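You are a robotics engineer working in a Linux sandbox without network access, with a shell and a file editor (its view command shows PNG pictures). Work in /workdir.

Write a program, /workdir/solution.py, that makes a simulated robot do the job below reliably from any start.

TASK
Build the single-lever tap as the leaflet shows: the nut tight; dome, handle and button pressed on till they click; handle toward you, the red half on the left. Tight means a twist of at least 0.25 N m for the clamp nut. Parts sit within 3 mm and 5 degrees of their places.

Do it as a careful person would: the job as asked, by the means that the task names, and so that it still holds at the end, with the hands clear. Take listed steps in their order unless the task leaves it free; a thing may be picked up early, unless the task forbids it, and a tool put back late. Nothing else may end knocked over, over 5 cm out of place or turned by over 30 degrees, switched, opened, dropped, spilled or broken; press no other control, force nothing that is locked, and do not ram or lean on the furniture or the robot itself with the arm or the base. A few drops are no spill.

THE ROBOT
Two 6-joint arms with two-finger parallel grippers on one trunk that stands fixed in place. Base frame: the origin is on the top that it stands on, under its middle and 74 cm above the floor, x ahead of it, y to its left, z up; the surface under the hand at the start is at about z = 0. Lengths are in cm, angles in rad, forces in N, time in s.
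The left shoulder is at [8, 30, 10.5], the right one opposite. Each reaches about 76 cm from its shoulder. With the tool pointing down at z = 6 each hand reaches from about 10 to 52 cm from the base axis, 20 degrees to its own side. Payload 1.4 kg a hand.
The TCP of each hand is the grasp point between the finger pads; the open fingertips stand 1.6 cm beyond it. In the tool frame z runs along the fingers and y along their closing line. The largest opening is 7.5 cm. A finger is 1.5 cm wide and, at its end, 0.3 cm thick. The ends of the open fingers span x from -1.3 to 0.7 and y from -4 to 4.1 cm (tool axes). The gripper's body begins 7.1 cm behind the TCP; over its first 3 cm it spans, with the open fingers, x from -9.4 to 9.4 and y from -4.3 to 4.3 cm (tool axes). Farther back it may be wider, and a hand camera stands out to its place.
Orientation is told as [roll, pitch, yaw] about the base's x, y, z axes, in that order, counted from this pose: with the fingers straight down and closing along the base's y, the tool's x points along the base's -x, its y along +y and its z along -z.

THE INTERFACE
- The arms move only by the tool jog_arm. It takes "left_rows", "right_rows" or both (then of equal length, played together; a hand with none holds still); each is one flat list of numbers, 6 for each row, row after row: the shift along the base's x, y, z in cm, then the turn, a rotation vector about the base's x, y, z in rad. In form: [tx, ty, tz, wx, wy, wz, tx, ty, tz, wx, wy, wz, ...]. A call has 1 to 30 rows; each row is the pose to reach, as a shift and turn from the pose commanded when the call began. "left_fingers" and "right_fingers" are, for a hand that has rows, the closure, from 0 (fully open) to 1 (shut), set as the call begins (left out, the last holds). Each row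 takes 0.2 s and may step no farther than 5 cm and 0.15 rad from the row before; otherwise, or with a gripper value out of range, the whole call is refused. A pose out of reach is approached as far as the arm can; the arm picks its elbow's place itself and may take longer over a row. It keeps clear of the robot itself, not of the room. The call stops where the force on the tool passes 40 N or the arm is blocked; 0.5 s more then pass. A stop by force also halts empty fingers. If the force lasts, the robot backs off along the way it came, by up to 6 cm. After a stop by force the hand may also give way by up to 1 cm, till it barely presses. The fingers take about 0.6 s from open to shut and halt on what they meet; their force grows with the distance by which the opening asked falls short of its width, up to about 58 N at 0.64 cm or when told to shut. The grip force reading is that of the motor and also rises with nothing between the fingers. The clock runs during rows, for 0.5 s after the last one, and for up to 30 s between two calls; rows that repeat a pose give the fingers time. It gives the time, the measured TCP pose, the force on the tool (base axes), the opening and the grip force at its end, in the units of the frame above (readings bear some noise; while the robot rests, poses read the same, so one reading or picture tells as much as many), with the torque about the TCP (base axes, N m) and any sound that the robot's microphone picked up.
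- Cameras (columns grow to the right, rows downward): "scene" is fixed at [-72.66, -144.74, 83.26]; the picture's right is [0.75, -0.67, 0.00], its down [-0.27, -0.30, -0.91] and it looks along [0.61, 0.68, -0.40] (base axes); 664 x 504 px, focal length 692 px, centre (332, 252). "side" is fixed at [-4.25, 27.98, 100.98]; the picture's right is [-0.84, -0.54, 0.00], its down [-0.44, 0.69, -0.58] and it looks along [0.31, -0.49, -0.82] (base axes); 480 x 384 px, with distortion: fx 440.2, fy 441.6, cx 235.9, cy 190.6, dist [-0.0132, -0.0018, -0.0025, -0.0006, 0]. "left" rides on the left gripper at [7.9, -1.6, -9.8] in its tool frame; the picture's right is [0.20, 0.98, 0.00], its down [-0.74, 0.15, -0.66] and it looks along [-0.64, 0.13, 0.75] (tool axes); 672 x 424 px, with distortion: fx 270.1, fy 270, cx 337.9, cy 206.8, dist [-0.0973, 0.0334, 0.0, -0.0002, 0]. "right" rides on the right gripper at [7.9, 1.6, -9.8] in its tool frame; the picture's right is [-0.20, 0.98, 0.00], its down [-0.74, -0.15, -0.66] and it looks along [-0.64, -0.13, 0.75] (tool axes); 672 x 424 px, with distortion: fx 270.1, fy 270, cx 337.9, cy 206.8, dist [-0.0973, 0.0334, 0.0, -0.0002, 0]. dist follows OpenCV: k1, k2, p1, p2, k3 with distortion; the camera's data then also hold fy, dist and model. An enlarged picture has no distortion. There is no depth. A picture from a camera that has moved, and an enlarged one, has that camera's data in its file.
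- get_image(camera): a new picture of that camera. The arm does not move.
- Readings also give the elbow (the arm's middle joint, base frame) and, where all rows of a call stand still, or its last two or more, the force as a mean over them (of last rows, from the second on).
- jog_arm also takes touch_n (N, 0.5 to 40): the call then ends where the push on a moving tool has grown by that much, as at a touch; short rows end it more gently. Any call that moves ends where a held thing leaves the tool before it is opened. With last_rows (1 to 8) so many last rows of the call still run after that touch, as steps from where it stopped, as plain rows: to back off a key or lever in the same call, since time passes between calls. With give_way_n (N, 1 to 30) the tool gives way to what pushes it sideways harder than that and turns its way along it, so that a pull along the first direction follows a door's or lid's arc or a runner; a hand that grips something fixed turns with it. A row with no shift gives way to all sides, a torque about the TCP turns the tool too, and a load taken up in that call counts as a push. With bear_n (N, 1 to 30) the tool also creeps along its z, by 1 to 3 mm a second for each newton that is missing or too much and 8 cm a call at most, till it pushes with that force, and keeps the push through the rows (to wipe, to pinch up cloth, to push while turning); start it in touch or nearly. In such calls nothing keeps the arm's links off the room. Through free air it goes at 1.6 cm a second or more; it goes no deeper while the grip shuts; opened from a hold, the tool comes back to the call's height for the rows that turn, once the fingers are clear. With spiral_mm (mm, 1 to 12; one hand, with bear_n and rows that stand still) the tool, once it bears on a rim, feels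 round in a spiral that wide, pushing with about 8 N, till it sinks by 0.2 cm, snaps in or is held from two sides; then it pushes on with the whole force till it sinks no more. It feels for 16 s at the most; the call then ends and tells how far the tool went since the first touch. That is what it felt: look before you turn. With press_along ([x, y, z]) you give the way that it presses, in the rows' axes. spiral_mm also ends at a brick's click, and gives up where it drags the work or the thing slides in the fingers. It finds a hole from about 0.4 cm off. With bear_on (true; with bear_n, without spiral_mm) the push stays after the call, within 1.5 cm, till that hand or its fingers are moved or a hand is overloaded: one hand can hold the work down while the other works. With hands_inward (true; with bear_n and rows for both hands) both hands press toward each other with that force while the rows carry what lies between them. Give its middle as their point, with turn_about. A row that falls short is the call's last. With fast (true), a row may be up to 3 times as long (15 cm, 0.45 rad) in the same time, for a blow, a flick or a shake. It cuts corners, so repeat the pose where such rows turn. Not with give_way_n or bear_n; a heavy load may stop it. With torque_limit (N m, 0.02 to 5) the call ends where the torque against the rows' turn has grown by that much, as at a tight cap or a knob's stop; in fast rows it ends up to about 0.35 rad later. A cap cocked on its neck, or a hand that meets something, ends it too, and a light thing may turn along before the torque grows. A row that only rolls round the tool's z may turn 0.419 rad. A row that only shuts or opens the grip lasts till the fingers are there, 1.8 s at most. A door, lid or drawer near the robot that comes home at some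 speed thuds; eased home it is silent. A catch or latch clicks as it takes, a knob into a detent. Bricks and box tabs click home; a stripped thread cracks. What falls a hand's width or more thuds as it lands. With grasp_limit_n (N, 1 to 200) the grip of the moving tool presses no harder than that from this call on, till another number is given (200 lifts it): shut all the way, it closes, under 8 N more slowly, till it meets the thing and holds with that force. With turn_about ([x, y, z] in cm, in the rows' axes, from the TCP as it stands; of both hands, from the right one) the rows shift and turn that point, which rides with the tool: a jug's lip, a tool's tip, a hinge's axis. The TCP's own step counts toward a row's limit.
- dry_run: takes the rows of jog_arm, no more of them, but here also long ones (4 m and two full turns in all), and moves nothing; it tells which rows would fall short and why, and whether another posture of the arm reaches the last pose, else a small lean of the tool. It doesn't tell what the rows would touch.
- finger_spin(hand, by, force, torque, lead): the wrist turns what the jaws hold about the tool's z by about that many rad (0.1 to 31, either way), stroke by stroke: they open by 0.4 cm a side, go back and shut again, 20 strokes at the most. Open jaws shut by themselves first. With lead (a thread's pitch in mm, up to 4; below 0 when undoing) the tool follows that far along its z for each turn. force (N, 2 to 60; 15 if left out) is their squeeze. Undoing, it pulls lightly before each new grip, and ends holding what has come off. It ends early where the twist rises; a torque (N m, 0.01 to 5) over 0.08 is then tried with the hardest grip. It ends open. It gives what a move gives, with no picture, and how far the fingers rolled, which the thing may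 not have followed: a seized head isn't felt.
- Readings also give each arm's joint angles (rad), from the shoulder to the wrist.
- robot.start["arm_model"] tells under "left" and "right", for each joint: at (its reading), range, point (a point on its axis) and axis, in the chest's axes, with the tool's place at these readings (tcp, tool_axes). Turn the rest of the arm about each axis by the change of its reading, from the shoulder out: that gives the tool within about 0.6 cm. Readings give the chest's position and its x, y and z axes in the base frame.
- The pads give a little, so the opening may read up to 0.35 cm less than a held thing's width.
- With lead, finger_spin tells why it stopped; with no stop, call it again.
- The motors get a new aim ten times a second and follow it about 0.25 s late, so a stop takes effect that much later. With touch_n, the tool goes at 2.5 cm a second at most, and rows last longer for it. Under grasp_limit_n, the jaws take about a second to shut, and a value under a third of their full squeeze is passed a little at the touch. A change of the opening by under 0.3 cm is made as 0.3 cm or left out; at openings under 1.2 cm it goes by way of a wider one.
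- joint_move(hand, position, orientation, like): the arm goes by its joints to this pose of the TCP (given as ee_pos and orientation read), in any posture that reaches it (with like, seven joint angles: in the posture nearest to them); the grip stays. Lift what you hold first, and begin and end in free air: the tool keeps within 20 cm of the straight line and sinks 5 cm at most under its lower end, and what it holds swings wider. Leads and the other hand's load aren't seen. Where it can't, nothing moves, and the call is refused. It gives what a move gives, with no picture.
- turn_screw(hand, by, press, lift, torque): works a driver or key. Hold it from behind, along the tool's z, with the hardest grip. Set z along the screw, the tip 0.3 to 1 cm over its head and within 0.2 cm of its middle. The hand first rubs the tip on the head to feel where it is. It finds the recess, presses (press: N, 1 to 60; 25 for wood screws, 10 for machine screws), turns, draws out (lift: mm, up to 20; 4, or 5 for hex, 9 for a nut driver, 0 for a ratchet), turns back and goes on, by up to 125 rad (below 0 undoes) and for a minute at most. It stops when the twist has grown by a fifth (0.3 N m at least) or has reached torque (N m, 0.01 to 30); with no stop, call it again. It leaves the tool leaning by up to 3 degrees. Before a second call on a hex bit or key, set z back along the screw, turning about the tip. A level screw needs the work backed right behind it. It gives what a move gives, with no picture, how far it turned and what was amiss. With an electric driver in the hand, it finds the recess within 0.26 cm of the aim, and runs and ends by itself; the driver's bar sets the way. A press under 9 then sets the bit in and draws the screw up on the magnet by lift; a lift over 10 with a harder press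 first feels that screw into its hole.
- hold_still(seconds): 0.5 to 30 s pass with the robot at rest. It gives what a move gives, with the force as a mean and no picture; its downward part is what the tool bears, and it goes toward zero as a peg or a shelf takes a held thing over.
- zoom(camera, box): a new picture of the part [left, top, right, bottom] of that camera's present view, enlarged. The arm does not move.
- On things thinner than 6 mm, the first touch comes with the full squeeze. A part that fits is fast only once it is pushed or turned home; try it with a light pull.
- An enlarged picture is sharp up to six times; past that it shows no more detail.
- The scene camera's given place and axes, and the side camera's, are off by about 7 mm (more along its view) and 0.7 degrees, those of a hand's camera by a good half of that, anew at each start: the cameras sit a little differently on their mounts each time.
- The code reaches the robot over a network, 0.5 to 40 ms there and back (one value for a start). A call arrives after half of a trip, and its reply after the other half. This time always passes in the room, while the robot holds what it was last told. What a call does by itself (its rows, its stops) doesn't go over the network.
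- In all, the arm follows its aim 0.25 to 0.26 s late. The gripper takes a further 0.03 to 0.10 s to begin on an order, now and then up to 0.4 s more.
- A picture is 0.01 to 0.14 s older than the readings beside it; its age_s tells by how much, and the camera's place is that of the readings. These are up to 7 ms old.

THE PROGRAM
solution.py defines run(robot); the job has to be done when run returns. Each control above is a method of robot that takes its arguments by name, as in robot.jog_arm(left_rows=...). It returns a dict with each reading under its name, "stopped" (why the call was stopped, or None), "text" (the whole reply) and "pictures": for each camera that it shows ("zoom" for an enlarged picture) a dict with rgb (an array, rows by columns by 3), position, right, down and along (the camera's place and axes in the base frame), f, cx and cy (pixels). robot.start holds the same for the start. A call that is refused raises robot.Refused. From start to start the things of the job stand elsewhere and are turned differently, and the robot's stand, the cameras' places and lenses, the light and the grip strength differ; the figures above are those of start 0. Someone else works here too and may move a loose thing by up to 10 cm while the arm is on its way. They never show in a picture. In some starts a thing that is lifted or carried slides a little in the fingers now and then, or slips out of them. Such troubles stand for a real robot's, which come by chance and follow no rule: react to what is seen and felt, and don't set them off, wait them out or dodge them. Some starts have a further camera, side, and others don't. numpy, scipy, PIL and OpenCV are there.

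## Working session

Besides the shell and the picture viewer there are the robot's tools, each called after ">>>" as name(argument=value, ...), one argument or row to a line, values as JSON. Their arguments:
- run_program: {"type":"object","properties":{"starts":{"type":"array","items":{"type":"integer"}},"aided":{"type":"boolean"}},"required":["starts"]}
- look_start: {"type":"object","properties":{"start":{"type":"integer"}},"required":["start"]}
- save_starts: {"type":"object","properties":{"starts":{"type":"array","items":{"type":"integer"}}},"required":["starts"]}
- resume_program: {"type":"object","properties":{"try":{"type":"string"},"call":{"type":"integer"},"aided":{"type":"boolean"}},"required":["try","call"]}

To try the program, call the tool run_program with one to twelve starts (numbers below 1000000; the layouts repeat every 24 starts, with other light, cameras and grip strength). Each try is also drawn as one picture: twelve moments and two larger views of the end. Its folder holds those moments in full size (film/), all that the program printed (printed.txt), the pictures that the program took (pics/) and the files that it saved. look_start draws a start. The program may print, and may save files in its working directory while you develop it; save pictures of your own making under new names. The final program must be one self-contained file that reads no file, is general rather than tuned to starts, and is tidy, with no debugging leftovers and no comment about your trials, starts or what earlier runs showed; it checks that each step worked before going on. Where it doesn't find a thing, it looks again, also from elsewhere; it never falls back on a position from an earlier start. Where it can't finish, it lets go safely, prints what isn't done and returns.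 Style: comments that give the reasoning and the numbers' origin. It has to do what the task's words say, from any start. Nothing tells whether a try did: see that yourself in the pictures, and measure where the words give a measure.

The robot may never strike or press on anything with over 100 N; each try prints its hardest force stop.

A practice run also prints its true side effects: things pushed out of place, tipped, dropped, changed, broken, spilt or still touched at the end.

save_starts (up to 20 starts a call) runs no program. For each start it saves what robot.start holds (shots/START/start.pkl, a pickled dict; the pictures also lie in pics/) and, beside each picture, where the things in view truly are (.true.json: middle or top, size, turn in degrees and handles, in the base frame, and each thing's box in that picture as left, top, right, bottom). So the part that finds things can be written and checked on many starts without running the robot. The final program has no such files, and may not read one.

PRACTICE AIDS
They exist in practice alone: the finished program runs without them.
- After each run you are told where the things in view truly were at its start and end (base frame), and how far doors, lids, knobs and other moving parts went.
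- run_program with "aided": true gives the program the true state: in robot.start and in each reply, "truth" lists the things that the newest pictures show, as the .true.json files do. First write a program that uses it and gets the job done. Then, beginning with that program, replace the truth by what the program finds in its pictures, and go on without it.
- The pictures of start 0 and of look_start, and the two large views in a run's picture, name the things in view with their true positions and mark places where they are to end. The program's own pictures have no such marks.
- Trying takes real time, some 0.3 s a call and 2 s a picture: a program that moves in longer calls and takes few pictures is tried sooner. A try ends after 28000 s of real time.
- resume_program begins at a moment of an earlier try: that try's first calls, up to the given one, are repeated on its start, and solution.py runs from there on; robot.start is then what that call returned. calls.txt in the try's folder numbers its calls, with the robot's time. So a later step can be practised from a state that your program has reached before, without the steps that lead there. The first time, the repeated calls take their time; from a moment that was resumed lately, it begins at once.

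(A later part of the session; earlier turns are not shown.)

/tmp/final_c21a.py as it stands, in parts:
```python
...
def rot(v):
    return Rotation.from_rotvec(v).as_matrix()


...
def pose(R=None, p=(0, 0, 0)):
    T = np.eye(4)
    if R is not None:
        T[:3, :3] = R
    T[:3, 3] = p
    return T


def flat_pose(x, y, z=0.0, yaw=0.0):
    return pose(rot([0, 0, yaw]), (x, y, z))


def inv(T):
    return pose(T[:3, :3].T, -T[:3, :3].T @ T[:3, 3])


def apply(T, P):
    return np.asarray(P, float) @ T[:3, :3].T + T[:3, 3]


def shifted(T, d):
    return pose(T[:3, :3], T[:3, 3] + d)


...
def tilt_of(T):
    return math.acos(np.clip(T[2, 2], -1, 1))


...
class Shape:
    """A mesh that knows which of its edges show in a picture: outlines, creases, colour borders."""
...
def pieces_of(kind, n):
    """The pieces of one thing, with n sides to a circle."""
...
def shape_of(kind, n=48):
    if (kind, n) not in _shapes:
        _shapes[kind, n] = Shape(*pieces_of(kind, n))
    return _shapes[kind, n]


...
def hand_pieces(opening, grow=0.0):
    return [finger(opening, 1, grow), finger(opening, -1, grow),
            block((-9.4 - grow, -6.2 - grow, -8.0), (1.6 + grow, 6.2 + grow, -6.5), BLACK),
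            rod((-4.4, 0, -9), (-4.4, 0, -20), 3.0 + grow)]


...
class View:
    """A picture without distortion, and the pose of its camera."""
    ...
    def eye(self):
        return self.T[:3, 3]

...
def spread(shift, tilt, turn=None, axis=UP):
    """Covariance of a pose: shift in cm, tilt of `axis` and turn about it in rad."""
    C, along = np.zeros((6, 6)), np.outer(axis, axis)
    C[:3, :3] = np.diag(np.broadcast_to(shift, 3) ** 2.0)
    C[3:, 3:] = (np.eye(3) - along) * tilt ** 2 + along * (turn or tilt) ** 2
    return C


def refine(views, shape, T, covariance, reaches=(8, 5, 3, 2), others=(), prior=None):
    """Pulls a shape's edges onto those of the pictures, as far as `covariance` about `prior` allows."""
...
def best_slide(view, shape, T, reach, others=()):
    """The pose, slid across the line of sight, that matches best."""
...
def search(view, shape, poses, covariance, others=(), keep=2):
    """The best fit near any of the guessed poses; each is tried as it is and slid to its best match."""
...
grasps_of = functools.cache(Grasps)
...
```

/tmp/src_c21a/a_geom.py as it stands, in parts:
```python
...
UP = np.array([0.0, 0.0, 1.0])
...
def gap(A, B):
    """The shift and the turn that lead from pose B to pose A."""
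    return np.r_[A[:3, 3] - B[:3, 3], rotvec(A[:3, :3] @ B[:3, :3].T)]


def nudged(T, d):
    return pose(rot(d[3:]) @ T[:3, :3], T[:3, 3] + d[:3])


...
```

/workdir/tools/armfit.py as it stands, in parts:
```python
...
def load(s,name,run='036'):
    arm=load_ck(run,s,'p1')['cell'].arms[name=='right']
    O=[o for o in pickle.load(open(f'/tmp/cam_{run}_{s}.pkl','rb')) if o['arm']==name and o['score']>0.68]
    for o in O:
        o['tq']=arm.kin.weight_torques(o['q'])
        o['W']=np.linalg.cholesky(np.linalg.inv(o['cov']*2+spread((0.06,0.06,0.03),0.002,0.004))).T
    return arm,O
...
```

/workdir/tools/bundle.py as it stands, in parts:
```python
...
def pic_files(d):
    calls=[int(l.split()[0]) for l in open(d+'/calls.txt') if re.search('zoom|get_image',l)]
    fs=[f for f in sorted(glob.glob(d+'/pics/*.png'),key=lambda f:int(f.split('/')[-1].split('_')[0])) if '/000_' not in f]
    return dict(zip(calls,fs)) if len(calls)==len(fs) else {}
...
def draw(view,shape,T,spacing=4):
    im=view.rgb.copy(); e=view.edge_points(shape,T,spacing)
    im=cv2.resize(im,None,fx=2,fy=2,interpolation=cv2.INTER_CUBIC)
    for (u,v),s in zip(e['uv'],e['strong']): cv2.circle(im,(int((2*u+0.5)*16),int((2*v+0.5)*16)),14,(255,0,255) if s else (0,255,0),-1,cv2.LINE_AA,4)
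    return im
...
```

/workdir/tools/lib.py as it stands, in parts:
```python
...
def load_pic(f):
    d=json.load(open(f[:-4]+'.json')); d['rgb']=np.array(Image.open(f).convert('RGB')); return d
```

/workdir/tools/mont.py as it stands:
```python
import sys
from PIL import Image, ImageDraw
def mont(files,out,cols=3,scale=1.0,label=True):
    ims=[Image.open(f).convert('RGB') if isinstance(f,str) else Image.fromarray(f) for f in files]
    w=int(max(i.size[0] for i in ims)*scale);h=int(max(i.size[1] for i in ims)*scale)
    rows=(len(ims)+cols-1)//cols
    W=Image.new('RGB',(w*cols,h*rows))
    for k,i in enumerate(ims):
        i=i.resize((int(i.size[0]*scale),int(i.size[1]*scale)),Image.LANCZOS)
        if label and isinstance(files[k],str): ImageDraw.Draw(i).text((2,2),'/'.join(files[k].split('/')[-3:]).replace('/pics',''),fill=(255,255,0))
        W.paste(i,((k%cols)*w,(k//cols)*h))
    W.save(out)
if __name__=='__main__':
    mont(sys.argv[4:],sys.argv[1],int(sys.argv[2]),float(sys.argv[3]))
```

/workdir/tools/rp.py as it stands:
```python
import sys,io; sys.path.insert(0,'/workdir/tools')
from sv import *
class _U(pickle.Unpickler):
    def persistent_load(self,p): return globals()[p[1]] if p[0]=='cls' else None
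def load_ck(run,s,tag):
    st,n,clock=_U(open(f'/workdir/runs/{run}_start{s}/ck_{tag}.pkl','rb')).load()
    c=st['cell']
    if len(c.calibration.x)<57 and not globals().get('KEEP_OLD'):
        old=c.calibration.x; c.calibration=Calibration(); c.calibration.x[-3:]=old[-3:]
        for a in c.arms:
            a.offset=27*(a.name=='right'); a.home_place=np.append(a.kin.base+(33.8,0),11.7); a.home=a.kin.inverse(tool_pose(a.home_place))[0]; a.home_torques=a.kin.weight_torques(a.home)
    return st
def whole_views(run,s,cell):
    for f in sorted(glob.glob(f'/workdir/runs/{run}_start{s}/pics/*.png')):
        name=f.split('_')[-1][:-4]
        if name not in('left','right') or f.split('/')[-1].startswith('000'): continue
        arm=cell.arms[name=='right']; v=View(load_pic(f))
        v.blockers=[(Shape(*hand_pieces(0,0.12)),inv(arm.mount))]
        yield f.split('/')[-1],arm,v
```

```bash
cd /workdir && awk '$2>170 && $2<290' runs/057_start8033/calls.txt | tr '\n' ';' | cut -c1-2500; echo; cat tools/ov.py | head -30; grep -n "def pic_files" -A8 tools/bundle.py; grep -n "hand doesn't get" -B22 src/f_arm.py | head -70
```

```text
103 172.7 s jog_arm;104 174.2 s jog_arm;105 175.2 s jog_arm;106 179.3 s jog_arm;107 179.4 s zoom;108 184.2 s jog_arm;109 184.2 s zoom;110 184.9 s zoom;111 188.2 s jog_arm;112 188.2 s zoom;113 192.4 s jog_arm;114 192.4 s zoom;115 194.3 s jog_arm;116 194.3 s zoom;117 204.7 s jog_arm;118 204.8 s zoom;119 208.4 s jog_arm;120 211.4 s jog_arm;121 211.4 s zoom;122 218.8 s jog_arm;123 218.8 s zoom;124 222.5 s jog_arm;125 225.5 s jog_arm;126 228.2 s jog_arm;127 231.2 s jog_arm;128 232.2 s jog_arm;129 233.7 s jog_arm;130 235.6 s jog_arm;131 238.3 s jog_arm;132 238.3 s get_image;133 240.2 s zoom;134 240.5 s zoom;135 241.0 s zoom;136 241.3 s zoom;137 244.9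 s jog_arm;138 247.4 s jog_arm;139 247.5 s zoom;140 250.7 s jog_arm;141 254.0 s jog_arm;142 255.6 s jog_arm;143 256.5 s jog_arm;144 260.7 s jog_arm;145 260.8 s zoom;146 264.7 s jog_arm;147 264.8 s zoom;148 265.1 s zoom;149 268.4 s jog_arm;150 268.5 s zoom;151 271.9 s jog_arm;152 272.0 s zoom;153 275.2 s jog_arm;154 275.2 s zoom;155 278.4 s jog_arm;156 278.4 s zoom;157 282.2 s jog_arm;158 284.1 s jog_arm;159 286.1 s jog_arm;160 288.1 s jog_arm;

import sys,glob; sys.path.insert(0,'/workdir/tools')
from mont import mont
run=sys.argv[1]; fs=[]
for a in sys.argv[4:]:
    s,o=a.split(':'); fs+=glob.glob(f'/workdir/runs/{run}_start{s}/o{int(o):03d}_*.jpg')
mont(fs,'/tmp/m.png',int(sys.argv[2]),float(sys.argv[3]))
4:def pic_files(d):
5-    calls=[int(l.split()[0]) for l in open(d+'/calls.txt') if re.search('zoom|get_image',l)]
6-    fs=[f for f in sorted(glob.glob(d+'/pics/*.png'),key=lambda f:int(f.split('/')[-1].split('_')[0])) if '/000_' not in f]
7-    return dict(zip(calls,fs)) if len(calls)==len(fs) else {}
8-def in_hand_views(kind,runs,per=3):
9-    out=[]
10-    for d in runs:
11-        run,s=d.split('/')[-1].split('_start')
12-        try: cell=load_ck(run,s,'p1')['cell']; W=[json.loads(l) for l in open(d+'/weigh.txt')]
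196-        return [self.angles(nudged(start, d * t)) for t in eased(count)]
197-
198-    def line(self, T, speed=5.0):
199-        self.tremble(self.line_commands(T, speed), 0.7, 2)
200-
201-    def steady(self, T, speed=4.0):
202-        """Goes straight to T and comes to rest there in spite of friction; gives how far it is off."""
203-        commands = self.line_commands(T, speed)
204-        self.tremble(commands + commands[-1:] * 9, 1.0, 9)
205-        return gap(self.true_pose(), T)
206-
207-    def take_up_load(self):
208-        """In free air, what a tremor leaves of the way is sag: from now on the commands make up for it."""
209-        self.aim = self.read_angles()
210-        self.sent = self.command(self.aim)
211-
212-    def settle(self, T, tolerance):
213-        for attempt in range(3):
214-            off = self.steady(T)
215-            if norm(off[:3]) < tolerance and norm(off[3:]) < tolerance / 10:
216-                return
217-            if attempt and norm(off[:3]) > 1.0:
218:                raise Setback("the hand doesn't get to its place")
```

```bash
cd /workdir && python - <<'EOF'
import sys,glob,re
sys.path.insert(0,'tools')
from mont import mont
d='runs/057_start8033'
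calls=[int(l.split()[0]) for l in open(d+'/calls.txt') if re.search('zoom|get_image',l)]
fs=[f for f in sorted(glob.glob(d+'/pics/*.png'),key=lambda f:int(f.split('/')[-1].split('_')[0])) if '/000_' not in f]
P=dict(zip(calls,fs)); print(len(calls),len(fs))
mont([P[n] for n in (107,109,110,112,114,116,118,121,123,132,133,139)],'/tmp/m.png',4,0.5)
EOF
```

```text
143 143
```

View /tmp/m.png

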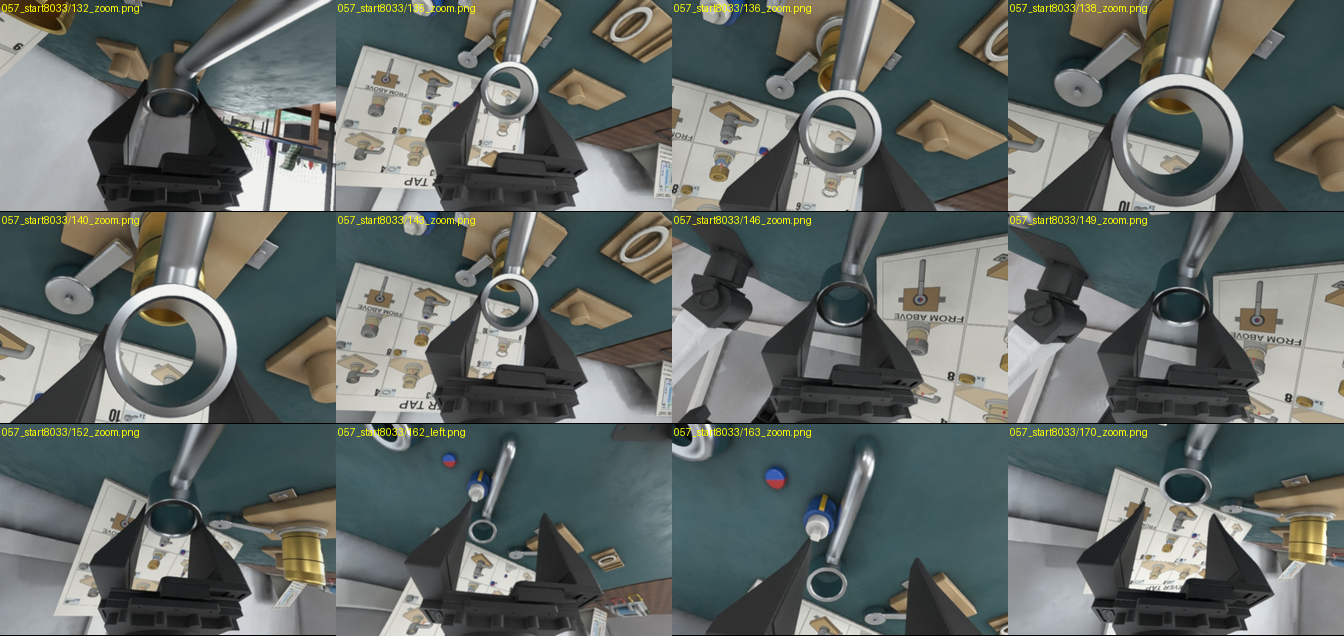

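```bash
cd /workdir && sed -n 95,258p src/d_vision.py; cat tools/bundle.py | head -8
```

```text
        k, C = k[keep], C[keep]
        e = edge[k]
        d = unit(uv[k, 1] - uv[k, 0])
        # Normals point away from the face that shows, which is outward at an outline.
        normal = np.stack([-d[:, 1], d[:, 0]], 1) * np.where(front[e, 0], 1, -1)[:, None]
        return dict(P=apply(inv(A), C), uv=self.pixels(C), normal=normal,
                    strong=contour[e] | shape.painted[e], share=len(C) / whole)

    def edge_strength(self, uv, normal, reach):
        """Colour step across each edge point, at offsets of -reach to reach pixels."""
        offsets = np.arange(-2 * reach - 2, 2 * reach + 3) / 2
        along = np.stack([-normal[:, 1], normal[:, 0]], 1)
        line = uv[:, None] + offsets[None, :, None] * normal[:, None]
        colour = sum(self.sample(line + k * along[:, None]) for k in (-1.5, 0, 1.5)) / 3
        step = np.linalg.norm(colour[:, 3:] - colour[:, :-3], axis=2) / 1.5
        return (offsets[3:] + offsets[:-3]) / 2, step


def nearest_edges(view, uv, normal, reach):
    """For each point the offset of the likeliest edge within reach, and how clear it is (0..1)."""
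    offsets, step = view.edge_strength(uv, normal, reach)
    peak = (step[:, 1:-1] >= step[:, :-2]) & (step[:, 1:-1] > step[:, 2:])
    # Steps under about 2 grey levels a pixel are grain; over about 12 they are all alike.
    clear = np.clip((step[:, 1:-1] - 1.5) / (step[:, 1:-1] + 6.0), 0, 1) * peak
    k = (clear * np.exp(-0.5 * (offsets[1:-1] / (0.7 * reach)) ** 2)).argmax(1)
    i = np.arange(len(uv))
    a, b, c = step[i, k], step[i, k + 1], step[i, k + 2]
    return offsets[k + 1] + 0.25 * (a - c) / np.minimum(a - 2 * b + c, -1e-6) * peak[i, k], clear[i, k]


def pixel_jacobian(view, W, normal, pivot):
    """How far world points move along their normals in the picture, for a shift and a turn."""
    C = apply(inv(view.T), W)
    g = np.c_[normal, -(normal * C[:, :2]).sum(1) / C[:, 2]] * (view.f / C[:, 2:]) @ view.T[:3, :3].T
    return np.c_[g, np.cross(W - pivot, g)]


class Fit:
    """A fitted pose, the share of its edges that the picture bears out, and its covariance.

    The surprise is the squared distance from the prior pose, in standard deviations; the share
    tells how much of the shape is in the picture and not hidden; the support is the number of edge
    points that speak for the pose, beyond the 30 % that find some edge by chance.
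    """

    def __init__(self, T, score=0.0, count=0, covariance=None, support=0.0):
        self.T, self.score, self.count, self.covariance, self.support = T, score, count, covariance, support
        self.prior, self.surprise, self.share = T, 0.0, 0.0

    def or_better(self, other):
        """Another fit takes over if it is clearly better, and not merely by hiding its doubtful edges."""
        return other if other.score > self.score + 0.05 and other.support > self.support else self


def spread(shift, tilt, turn=None, axis=UP):
    """Covariance of a pose: shift in cm, tilt of `axis` and turn about it in rad."""
    C, along = np.zeros((6, 6)), np.outer(axis, axis)
    C[:3, :3] = np.diag(np.broadcast_to(shift, 3) ** 2.0)
    C[3:, 3:] = (np.eye(3) - along) * tilt ** 2 + along * (turn or tilt) ** 2
    return C


def refine(views, shape, T, covariance, reaches=(8, 5, 3, 2), others=(), prior=None):
    """Pulls a shape's edges onto those of the pictures, as far as `covariance` about `prior` allows."""
    prior = T if prior is None else prior
    stiffness = np.linalg.inv(covariance)
    fit = Fit(T)
    for reach in reaches:
        matches = []
        for view in views:
            size = view.f * shape.radius / max(norm(apply(T, shape.middle) - view.eye), shape.radius)
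            e = view.edge_points(shape, T, float(np.clip(size / 30, 2, 5)), others)
            if len(e["P"]) >= 8:
                offset, clear = nearest_edges(view, e["uv"], e["normal"], reach)
                matches.append((view, e, e["uv"] + offset[:, None] * e["normal"], clear))
        if not matches:
            return Fit(T)
        for _ in range(4):
            H, g = stiffness.copy(), -stiffness @ gap(T, prior)
            good = total = 0
            for view, e, found, clear in matches:
                W = apply(T, e["P"])
                miss = ((found - view.project(W)) * e["normal"]).sum(1)
                # Nearer to the lens than the fingertips, a shape's small faults show large.
                far = np.minimum(np.linalg.norm(W - view.eye, axis=1) / 12, 1)
                weight = np.where(e["strong"], 1.0, 0.4) * far
                good += (weight * np.minimum(clear / 0.4, 1) * (far * np.abs(miss) < view.tolerance)).sum()
                total += weight.sum()
                # Neighbouring points err together, so each counts as good to 2 pixels only.
                w = weight * clear / (1 + (miss / (0.3 * reach)) ** 2) * (far / 2.0) ** 2
                J = pixel_jacobian(view, W, e["normal"], T[:3, 3])
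                H += J.T @ (J * w[:, None])
                g += J.T @ (w * miss)
            T = nudged(T, np.linalg.solve(H, g))
        fit = Fit(T, good / total, sum(len(m[3]) for m in matches), np.linalg.inv(H), good - 0.3 * total)
    fit.prior, fit.surprise = prior, float(gap(T, prior) @ stiffness @ gap(T, prior))
    fit.share = matches[0][1]["share"]
    return fit


def edge_responses(view):
    """For 8 directions, how clearly an edge runs across that direction near each pixel."""
    if view._responses is None:
        gx, gy = (cv2.Sobel(view.smooth, cv2.CV_32F, *d, scale=1 / 8) for d in ((1, 0), (0, 1)))
        xx, xy, yy = (cv2.GaussianBlur((a * b).sum(2), (0, 0), 0.8) for a, b in ((gx, gx), (gx, gy), (gy, gy)))
        size = np.sqrt(xx + yy)
        ridge = size / (cv2.dilate(size, np.ones((3, 3))) + 1e-3)
        clear = np.clip((size - 1.5) / (size + 6.0), 0, 1) * ridge ** 2
        view._responses = []
        for a in np.arange(8) * math.pi / 8:
            agree = ((xx - yy) * math.cos(2 * a) + 2 * xy * math.sin(2 * a)) / (xx + yy + 1e-3)
            response = cv2.dilate(clear * np.maximum(agree, 0) ** 2, np.ones((3, 3)))
            view._responses.append(cv2.GaussianBlur(response, (0, 0), 0.8))
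    return view._responses


def slide(view, shape, T, reach, others=(), points=120):
    """Slides the shape's outline over the picture, `reach` pixels each way; gives the score map."""
    size = view.f * shape.radius / max(norm(apply(T, shape.middle) - view.eye), shape.radius)
    e = view.edge_points(shape, T, max(size * 14 / points, 1.5), others, clip=False)
    responses, n = edge_responses(view), 2 * reach + 1
    score = np.zeros((n, n), np.float32)
    bins = np.round(np.arctan2(e["normal"][:, 1], e["normal"][:, 0]) / (math.pi / 8)).astype(int) % 8
    weights = np.where(e["strong"], 1.0, 0.4)
    for (u, v), k, w in zip((np.round(e["uv"]).astype(int) - reach).tolist(), bins.tolist(), weights.tolist()):
        patch = responses[k][max(v, 0):max(v + n, 0), max(u, 0):max(u + n, 0)]
        top, left = max(-v, 0), max(-u, 0)
        score[top:top + patch.shape[0], left:left + patch.shape[1]] += w * patch
    return score / max(weights.sum(), 1)


def best_slide(view, shape, T, reach, others=()):
    """The pose, slid across the line of sight, that matches best."""
    score = slide(view, shape, T, reach, others)
    v, u = np.unravel_index(score.argmax(), score.shape)
    middle = apply(T, shape.middle)
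    uv = view.project(middle) + (u - reach, v - reach)
    to = view.eye + view.rays(uv) * norm(middle - view.eye)
    return Fit(shifted(T, to - middle), float(score[v, u]))


def search(view, shape, poses, covariance, others=(), keep=2):
    """The best fit near any of the guessed poses; each is tried as it is and slid to its best match."""
    distance = norm(apply(poses[0], shape.middle) - view.eye)
    doubt = math.sqrt(covariance[:3, :3].diagonal().max()) * view.f / distance
    slid = [(best_slide(view, shape, T, int(np.clip(2.5 * doubt, 6, 110)), others), T) for T in poses]
    slid.sort(key=lambda pair: -pair[0].score)
    starts = [(fit.T, prior) for fit, prior in slid[:keep]] + [(slid[0][1],) * 2] * (doubt < 40)
    fits = [refine([view], shape, T, covariance, (10, 7, 5, 3, 2), others, prior) for T, prior in starts]
    return likeliest(fits)


def likeliest(fits):
    """Of two fits that are nearly as good, the one nearer to its guess wins."""
    return max(fits, key=lambda fit: fit.score - 0.003 * fit.surprise)


def search_by_hub(view, kind, T, covariance):
    """A lever or tube may pass so near the lens that it would drag the fit off. So the hub is fitted
    alone, and the rest is then swung about it, in steps that move it by under 1 mm."""
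    hub, rest = (Shape(piece) for piece in pieces_of(kind, 48))
    start = search(view, hub, [T], covariance, [(rest, T)]).T
    swung = [start @ flat_pose(0, 0, 0, turn) for turn in np.arange(-12, 13) * 0.01]
    return likeliest([refine([view], shape_of(kind), A, covariance, (6, 4, 2), prior=T) for A in swung])
"""in-hand pictures of a kind, with the pose in camera axes"""
import sys,re; sys.path.insert(0,'/workdir/tools')
from rp import *
def pic_files(d):
    calls=[int(l.split()[0]) for l in open(d+'/calls.txt') if re.search('zoom|get_image',l)]
    fs=[f for f in sorted(glob.glob(d+'/pics/*.png'),key=lambda f:int(f.split('/')[-1].split('_')[0])) if '/000_' not in f]
    return dict(zip(calls,fs)) if len(calls)==len(fs) else {}
def in_hand_views(kind,runs,per=3):
```

```bash
cd /workdir && cat > /tmp/ih2.py <<'EOF'
import sys; sys.path.insert(0,'/workdir/tools')
from bundle import *
d='/workdir/runs/057_start8033'; P=pic_files(d); cell=load_ck('056','7026','p1')['cell']; arm=cell.arms[0]
g=grasps_of('spout'); S=shape_of('spout')
def view(n):
    v=View(load_pic(P[n]),arm.mount); v.blockers=[(Shape(*hand_pieces(5.4,0.12)),inv(arm.mount))]; return v
v=view(107)
I=[i for i in range(len(g.G)) if g.style[i]>=0 and inv(g.G[i])[0,0]>0.4]
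print(len(I))
res=[(search(v,S,[inv(g.G[i])],spread((0.3,0.05,0.3),0.06),keep=1),i) for i in I]
res.sort(key=lambda r:-r[0].score)
for f,i in res[:4]: print('%.2f n %d'%(f.score,f.count),i,'lean %.2f'%tilt_of(-g.G[i]),inv(g.G[i])[:3,0].round(2),f.T[:3,0].round(2),f.T[:3,2].round(2),apply(f.T,(0,0,2.7)).round(2))
T=res[0][0].T
ims=[draw(v,S,T)[...,::-1]]
v=view(109)
for a in (-1.2,-0.9,-0.6,0.6,0.9):
    A=pose(p=(0,0,1))@pose(rot([0,a,0]))@pose(p=(0,0,-1))@T
    ims.append(draw(v,S,A)[...,::-1])
im=np.vstack([np.hstack(ims[:3]),np.hstack(ims[3:])]); print(im.shape); cv2.imwrite('/tmp/m.png',cv2.resize(im,None,fx=1400/im.shape[1],fy=1400/im.shape[1],interpolation=cv2.INTER_AREA))
pickle.dump(T,open('/tmp/T8033.pkl','wb'))
EOF
python /tmp/ih2.py
```

```text
66
0.70 n 308 52 lean 0.24 [ 0.94  0.26 -0.23] [ 0.94  0.25 -0.23] [-0.25  0.03 -0.97] [-0.44  0.1   1.66]
0.56 n 274 100 lean 0.72 [ 0.65  0.5  -0.57] [ 0.67  0.47 -0.58] [-0.67  0.04 -0.74] [-0.22  0.12  0.59]
0.54 n 271 49 lean 0.24 [ 0.84 -0.5  -0.21] [ 0.84 -0.48 -0.26] [-0.28  0.02 -0.96] [-0.31  0.06  1.62]
0.51 n 252 51 lean 0.24 [ 0.97 -0.   -0.24] [ 0.96 -0.02 -0.29] [-0.29  0.02 -0.96] [-0.23  0.06  1.54]
(1688, 4032, 3)
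```

View /tmp/m.png

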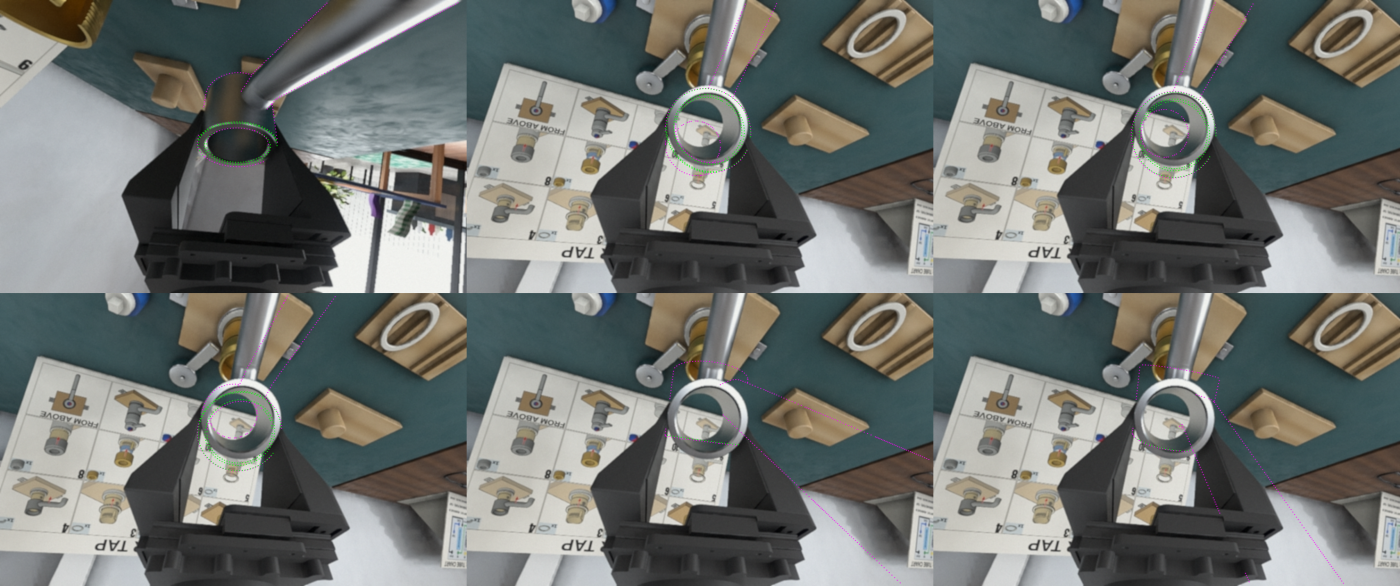

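```bash
cd /workdir && grep -n "def nudged" -A8 src/a_geom.py; cat > /tmp/ih3.py <<'EOF'
import sys,time; sys.path.insert(0,'/workdir/tools')
from bundle import *
cell=load_ck('056','7026','p1')['cell']; arm=cell.arms[0]
S=shape_of('spout'); g=grasps_of('spout')
def view(P,n):
    v=View(load_pic(P[n]),arm.mount); v.blockers=[(Shape(*hand_pieces(5.4,0.12)),inv(arm.mount))]; return v
def about(T,axis,point): return pose(p=point)@pose(rot(axis))@pose(p=-np.array(point))@T
def old(v,T):
    to_world=np.eye(6); to_world[:3,3:]=np.cross(np.eye(3),T[:3,3]-np.array((0,0,1))).T
    roll=to_world[:,3:]@T[:3,:3]@UP; scale=5
    in_tool=np.diag(np.array([0.15*scale,0.03,0.15*scale,0.01,0.035*scale,0.01])**2)
    C=to_world@in_tool@to_world.T+spread(0.02,0.003)+np.outer(roll,roll)*0.07**2
    return search(v,S,[nudged(T,to_world[:,4]*a) for a in np.arange(-15,16)*0.09],C,keep=4)
def new(v,T):
    fits=[]
    poses=[about(about(T,b*T[:3,2],(0,0,1)),(0,a,0),(0,0,1)) for a in np.arange(-15,16)*0.09 for b in np.arange(-3,4)*0.1]
    f=search(v,S,poses,spread((0.75,0.2,0.75),0.12),keep=6)
    return f
ims=[]
P=pic_files('/workdir/runs/057_start8033'); T=pickle.load(open('/tmp/T8033.pkl','rb'))
cases=[(P,n,T) for n in (109,110,118,123)]
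P2=pic_files('/workdir/runs/056_start7026')
print([n for n in P2 if 125<n<140])
I=[i for i in range(len(g.G)) if g.style[i]>=0 and abs(tilt_of(-g.G[i])-0.36)<.01]
n0=max(n for n in P2 if n<131)
for i in sorted(I,key=lambda i:-inv(g.G[i])[0,0])[:1]: T2=inv(g.G[i])
cases+=[(P2,n,T2) for n in (134,136)]
for P,n,T in cases:
    v=view(P,n); t=time.time(); a=old(v,T); t1=time.time(); b=new(v,T)
    print(n,'old %.2f n %d sup %.0f (%.1fs)'%(a.score,a.count,a.support,t1-t),gap(a.T,T)[3:].round(2),'new %.2f n %d sup %.0f (%.1fs)'%(b.score,b.count,b.support,time.time()-t1),gap(b.T,T)[3:].round(2),apply(b.T,(0,0,2.7)).round(2),b.T[:3,0].round(2),b.T[:3,2].round(2))
    ims.append(cv2.resize(draw(v,S,b.T)[...,::-1],(672,424),interpolation=cv2.INTER_AREA))
im=np.vstack([np.hstack(ims[:3]),np.hstack(ims[3:])]); cv2.imwrite('/tmp/m.png',cv2.resize(im,None,fx=1500/im.shape[1],fy=1500/im.shape[1],interpolation=cv2.INTER_AREA))
EOF
python /tmp/ih3.py
```

```text
92:def nudged(T, d):
93-    return pose(rot(d[3:]) @ T[:3, :3], T[:3, 3] + d[:3])
94-
95-
96-def tilt_of(T):
97-    return math.acos(np.clip(T[2, 2], -1, 1))
98-
99-
100-# ----------------------------------------------------------------- kinematics
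[134, 136]
109 old 0.75 n 342 sup 108 (0.2s) [-0.   -0.82  0.01] new 0.63 n 353 sup 79 (0.4s) [ 0.07 -1.11 -0.25] [-0.78  0.16  1.35] [0.64 0.01 0.77] [ 0.77  0.02 -0.64]
110 old 0.77 n 499 sup 160 (0.2s) [-0.01 -0.82  0.01] new 0.45 n 534 sup 51 (0.5s) [ 0.1  -1.22 -0.21] [-0.63  0.16  0.82] [0.55 0.04 0.83] [ 0.83  0.04 -0.55]
118 old 0.46 n 306 sup 35 (0.2s) [-0.04 -1.02 -0.04] new 0.44 n 202 sup 16 (0.4s) [-0.16  0.5  -0.27] [0.   0.3  0.95] [ 0.73 -0.06 -0.68] [-0.68  0.02 -0.73]
123 old 0.43 n 320 sup 28 (0.1s) [ 0.   -1.17  0.01] new 0.44 n 272 sup 21 (0.4s) [-0.1   0.56 -0.23] [-0.14  0.42  1.44] [ 0.7   0.01 -0.72] [-0.72  0.06 -0.69]
134 old 0.58 n 143 sup 24 (0.1s) [0.   0.45 0.01] new 0.63 n 128 sup 27 (0.4s) [-0.04  0.42 -0.11] [0.26 0.08 0.98] [ 0.7  -0.11 -0.7 ] [-0.7   0.02 -0.71]
136 old 0.58 n 316 sup 59 (0.1s) [-0.02 -1.43 -0.01] new 0.56 n 183 sup 32 (0.3s) [-0.06  0.32 -0.19] [-0.35  0.06  1.05] [ 0.76 -0.19 -0.62] [-0.63  0.04 -0.78]
```

View /tmp/m.png

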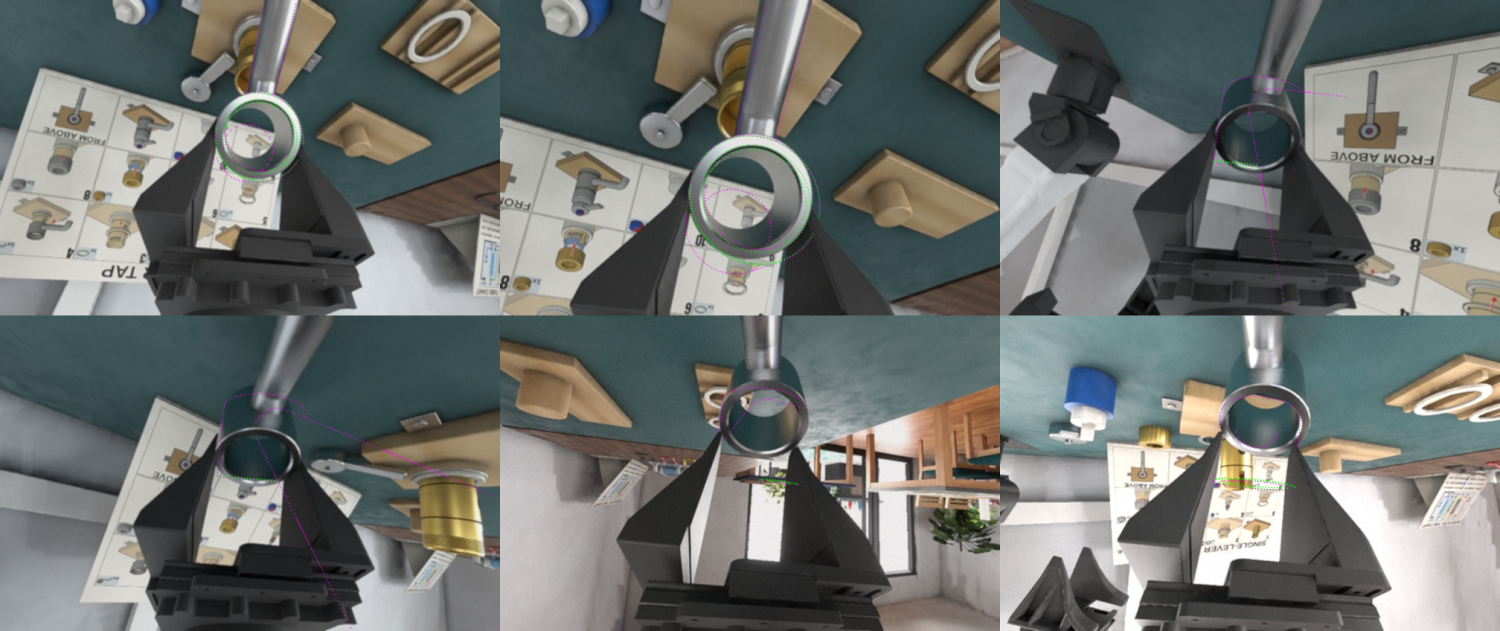

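```bash
cd /workdir && cat > /tmp/ih4.py <<'EOF'
exec(open('/tmp/ih3.py').read().split("for P,n,T in cases:")[0])
cases=[(P,n,T) for P,n,T in cases]+[(P,112,cases[0][2]),(P,114,cases[0][2]),(P,121,cases[0][2])]
def wide(v,T):
    poses=[shifted(about(about(T,b*T[:3,2],(0,0,1)),(0,a,0),(0,0,1)),(0,0,dz)) for a in np.arange(-15,2)*0.1 for b in np.arange(-3,4)*0.1 for dz in (-1,0,1,2)]
    reach=int(1.2*v.f/14)
    slid=sorted([best_slide(v,S,A,reach) for A in poses],key=lambda f:-f.score)
    fits=[refine([v],S,f.T,spread((0.5,0.2,0.5),0.1),(10,7,5,3,2)) for f in slid[:16]]
    return max(fits,key=lambda f:f.support)
for P,n,T in cases:
    v=view(P,n); t1=time.time(); b=wide(v,T)
    print(n,'new %.2f n %d sup %.0f (%.1fs)'%(b.score,b.count,b.support,time.time()-t1),gap(b.T,T)[3:].round(2),apply(b.T,(0,0,2.7)).round(2),apply(T,(0,0,2.7)).round(2),b.T[:3,0].round(2),b.T[:3,2].round(2))
    ims.append(cv2.resize(draw(v,S,b.T)[...,::-1],(672,424),interpolation=cv2.INTER_AREA))
im=np.vstack([np.hstack(ims[:3]),np.hstack(ims[3:6]),np.hstack(ims[6:])]); cv2.imwrite('/tmp/m.png',cv2.resize(im,None,fx=1500/im.shape[1],fy=1500/im.shape[1],interpolation=cv2.INTER_AREA))
EOF
python /tmp/ih4.py
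```

```text
[134, 136]
109 new 0.78 n 347 sup 111 (1.0s) [-0.02 -0.82  0.01] [-0.7   0.18  2.12] [-0.44  0.1   1.66] [0.81 0.26 0.52] [ 0.54  0.01 -0.84]
110 new 0.79 n 501 sup 169 (1.1s) [-0.02 -0.82 -0.  ] [-0.7   0.18  2.11] [-0.44  0.1   1.66] [0.81 0.25 0.52] [ 0.54  0.   -0.84]
118 new 0.48 n 370 sup 44 (0.9s) [ 0.11 -1.49 -0.17] [-0.77  0.35 -0.36] [-0.44  0.1   1.66] [0.31 0.07 0.95] [ 0.95  0.04 -0.32]
123 new 0.46 n 346 sup 37 (0.9s) [ 0.06 -1.4  -0.1 ] [-1.83  0.25  0.57] [-0.44  0.1   1.66] [0.4  0.15 0.91] [ 0.91  0.03 -0.4 ]
134 new 0.62 n 336 sup 70 (0.9s) [-0.1  -1.3  -0.09] [0.5  0.24 2.83] [0.1  0.   1.03] [ 0.58 -0.06  0.81] [ 0.8  -0.12 -0.59]
136 new 0.59 n 325 sup 62 (0.9s) [-0.11 -1.51 -0.01] [0.54 0.14 1.94] [0.1  0.   1.03] [0.4  0.03 0.91] [ 0.91 -0.09 -0.4 ]
112 new 0.75 n 745 sup 222 (1.3s) [-0.04 -0.82  0.12] [-0.68  0.17  2.1 ] [-0.44  0.1   1.66] [0.78 0.37 0.5 ] [ 0.54  0.   -0.84]
114 new 0.77 n 748 sup 232 (1.2s) [-0.04 -0.82  0.12] [-0.68  0.17  2.1 ] [-0.44  0.1   1.66] [0.78 0.37 0.5 ] [ 0.54  0.   -0.84]
121 new 0.41 n 390 sup 28 (0.9s) [ 0.05 -1.52 -0.1 ] [-1.14  0.3  -0.91] [-0.44  0.1   1.66] [0.29 0.16 0.94] [ 0.95  0.02 -0.3 ]
```

View /tmp/m.png

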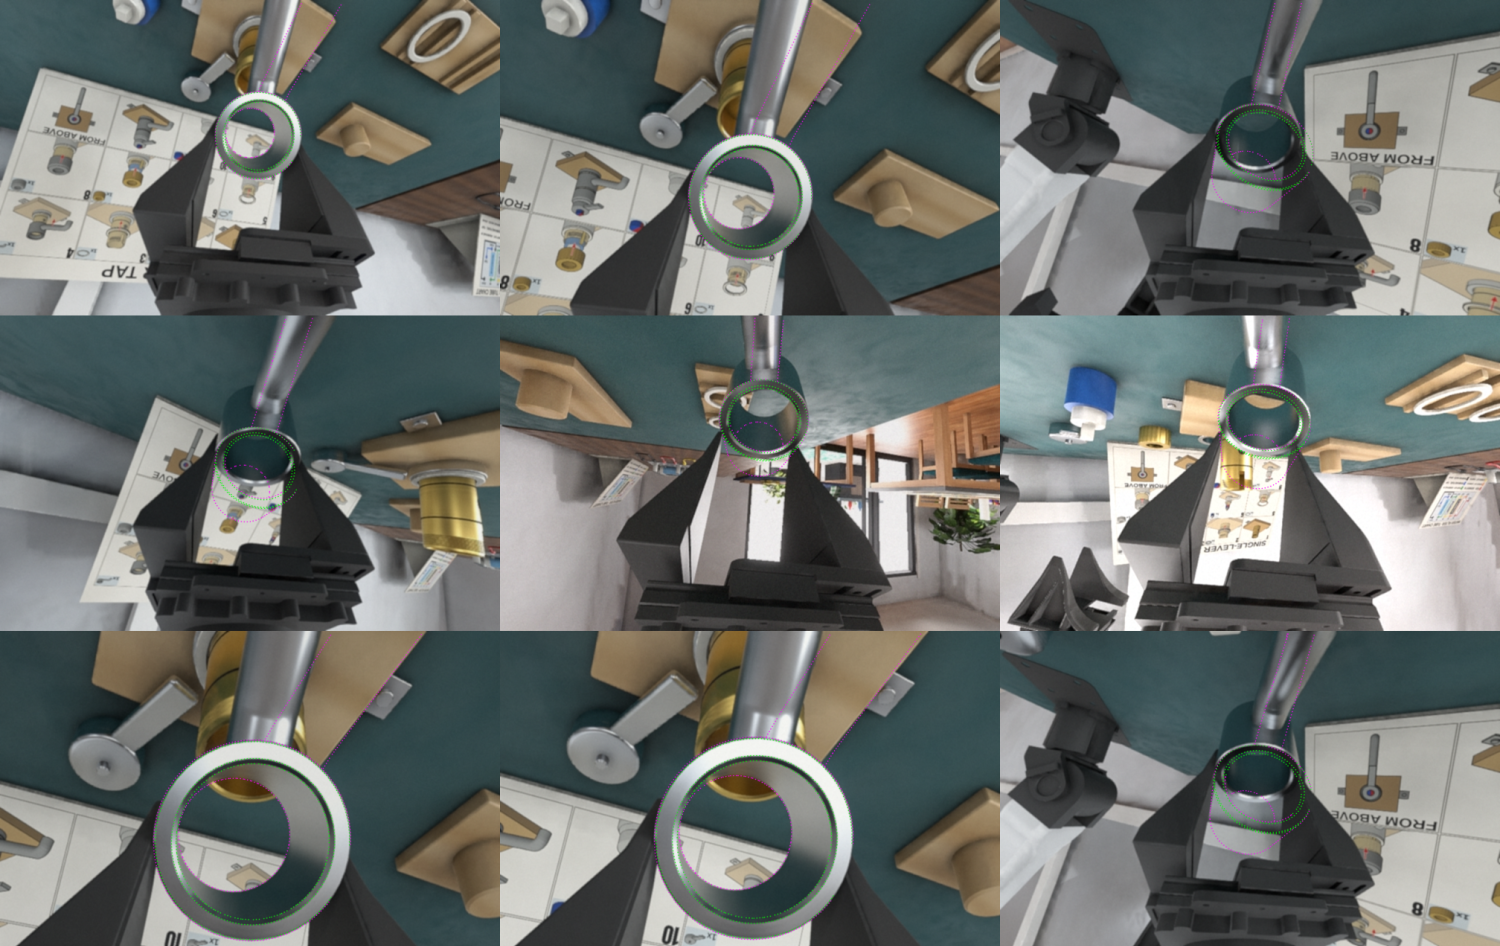

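```bash
cd /workdir && cat > /tmp/ih5.py <<'EOF'
exec(open('/tmp/ih3.py').read().split("for P,n,T in cases:")[0])
cases=[(P,n,T) for P,n,T in cases]+[(P,112,cases[0][2]),(P,107,cases[0][2]),(P,121,cases[0][2])]
hub,rest=(Shape(piece) for piece in pieces_of('spout',48))
def wide(v,T):
    poses=[shifted(about(T,(0,a,0),(0,0,1)),(0,0,dz)) for a in np.arange(-15,5)*0.1 for dz in (0,1,2)]
    reach=int(1.5*v.f/14)
    slid=sorted([best_slide(v,hub,A,reach) for A in poses],key=lambda f:-f.score)
    C=np.diag(np.array([.75,.1,.75,.02,.17,.02])**2)
    fits=sorted([refine([v],hub,f.T,C,(10,7,5,3,2)) for f in slid[:8]],key=lambda f:-f.support)
    print('   hub',[(round(f.score,2),int(f.support),gap(f.T,T)[4].round(2)) for f in fits[:5]])
    A=fits[0].T
    rolled=[A@flat_pose(0,0,0,b) for b in np.arange(-25,26)*0.02]
    fs=[refine([v],S,B,spread(0.05,0.02),(6,4,2)) for B in rolled]
    k=int(np.argmax([f.support for f in fs])); print('   roll',(k-25)*0.02)
    return fs[k]
for P,n,T in cases:
    v=view(P,n); t1=time.time(); b=wide(v,T)
    print(n,'new %.2f n %d sup %.0f (%.1fs)'%(b.score,b.count,b.support,time.time()-t1),gap(b.T,T)[3:].round(2),apply(b.T,(0,0,2.7)).round(2),apply(T,(0,0,2.7)).round(2),b.T[:3,0].round(2),b.T[:3,2].round(2))
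    ims.append(cv2.resize(draw(v,S,b.T)[...,::-1],(672,424),interpolation=cv2.INTER_AREA))
im=np.vstack([np.hstack(ims[:3]),np.hstack(ims[3:6]),np.hstack(ims[6:])]); cv2.imwrite('/tmp/m.png',cv2.resize(im,None,fx=1500/im.shape[1],fy=1500/im.shape[1],interpolation=cv2.INTER_AREA))
EOF
python /tmp/ih5.py
```

```text
[134, 136]
   hub [(np.float64(0.95), 270, np.float64(-0.82)), (np.float64(0.94), 269, np.float64(-0.82)), (np.float64(0.94), 269, np.float64(-0.82)), (np.float64(0.94), 268, np.float64(-0.82)), (np.float64(0.73), 177, np.float64(-1.01))]
   roll 0.28
109 new 0.96 n 339 sup 151 (0.8s) [ 0.02 -0.81 -0.26] [-0.7   0.19  2.11] [-0.44  0.1   1.66] [ 0.84 -0.    0.54] [ 0.54  0.01 -0.84]
   hub [(np.float64(0.96), 275, np.float64(-0.82)), (np.float64(0.96), 275, np.float64(-0.82)), (np.float64(0.95), 273, np.float64(-0.82)), (np.float64(0.86), 228, np.float64(-0.81)), (np.float64(0.81), 212, np.float64(-0.83))]
   roll 0.26
110 new 0.97 n 492 sup 221 (1.0s) [ 0.02 -0.81 -0.26] [-0.7   0.18  2.11] [-0.44  0.1   1.66] [ 0.84 -0.    0.54] [ 0.54  0.   -0.84]
   hub [(np.float64(0.91), 237, np.float64(-0.27)), (np.float64(0.89), 232, np.float64(-0.28)), (np.float64(0.87), 225, np.float64(-0.28)), (np.float64(0.79), 192, np.float64(-0.28)), (np.float64(0.61), 122, np.float64(-0.28))]
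   roll 0.24
118 new 0.94 n 318 sup 135 (1.1s) [-0.05 -0.27 -0.25] [-0.06  0.19  2.31] [-0.44  0.1   1.66] [1.   0.   0.02] [ 0.02  0.   -1.  ]
   hub [(np.float64(0.84), 191, np.float64(-0.09)), (np.float64(0.83), 186, np.float64(-0.09)), (np.float64(0.6), 108, np.float64(-0.15)), (np.float64(0.61), 105, np.float64(-0.03)), (np.float64(0.58), 102, np.float64(-0.17))]
   roll 0.26
123 new 0.82 n 285 sup 100 (0.9s) [-0.07 -0.09 -0.25] [0.05 0.17 2.23] [-0.44  0.1   1.66] [ 0.99 -0.   -0.16] [-0.16  0.01 -0.99]
   hub [(np.float64(0.6), 124, np.float64(-1.46)), (np.float64(0.58), 119, np.float64(-1.38)), (np.float64(0.55), 108, np.float64(-1.28)), (np.float64(0.51), 96, np.float64(-0.58)), (np.float64(0.49), 86, np.float64(-1.19))]
   roll 0.08
134 new 0.60 n 316 sup 63 (0.8s) [ 0.01 -1.46 -0.09] [ 0.   -0.01  2.79] [0.1  0.   1.03] [ 0.45 -0.08  0.89] [ 0.89 -0.02 -0.46]
   hub [(np.float64(0.64), 132, np.float64(-1.51)), (np.float64(0.58), 124, np.float64(-0.74)), (np.float64(0.59), 120, np.float64(-1.43)), (np.float64(0.56), 100, np.float64(-1.52)), (np.float64(0.54), 98, np.float64(-1.44))]
   roll 0.06
136 new 0.61 n 302 sup 63 (0.7s) [ 0.01 -1.51 -0.07] [-0.02 -0.07  2.8 ] [0.1  0.   1.03] [ 0.4  -0.06  0.91] [ 0.91 -0.01 -0.41]
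   hub [(np.float64(0.81), 216, np.float64(-0.82)), (np.float64(0.81), 215, np.float64(-0.82)), (np.float64(0.67), 152, np.float64(-0.79)), (np.float64(0.54), 100, np.float64(-0.9)), (np.float64(0.44), 56, np.float64(-0.69))]
   roll 0.26
112 new 0.82 n 728 sup 248 (1.3s) [ 0.02 -0.81 -0.27] [-0.69  0.18  2.1 ] [-0.44  0.1   1.66] [ 0.84 -0.    0.54] [ 0.54  0.   -0.84]
   hub [(np.float64(0.67), 111, np.float64(0.06)), (np.float64(0.62), 103, np.float64(-0.07)), (np.float64(0.64), 100, np.float64(0.05)), (np.float64(0.63), 99, np.float64(0.06)), (np.float64(0.62), 99, np.float64(0.04))]
   roll 0.04
107 new 0.66 n 294 sup 71 (0.8s) [-0.03  0.05 -0.03] [-0.64  0.22  2.2 ] [-0.44  0.1   1.66] [ 0.93  0.21 -0.29] [-0.3   0.01 -0.96]
   hub [(np.float64(0.86), 197, np.float64(-0.1)), (np.float64(0.85), 194, np.float64(-0.1)), (np.float64(0.79), 174, np.float64(-0.11)), (np.float64(0.69), 137, np.float64(-0.07)), (np.float64(0.69), 136, np.float64(-0.07))]
   roll 0.26
121 new 0.91 n 292 sup 120 (0.9s) [-0.07 -0.09 -0.24] [0.05 0.19 2.23] [-0.44  0.1   1.66] [ 0.99  0.01 -0.15] [-0.15  0.01 -0.99]
```

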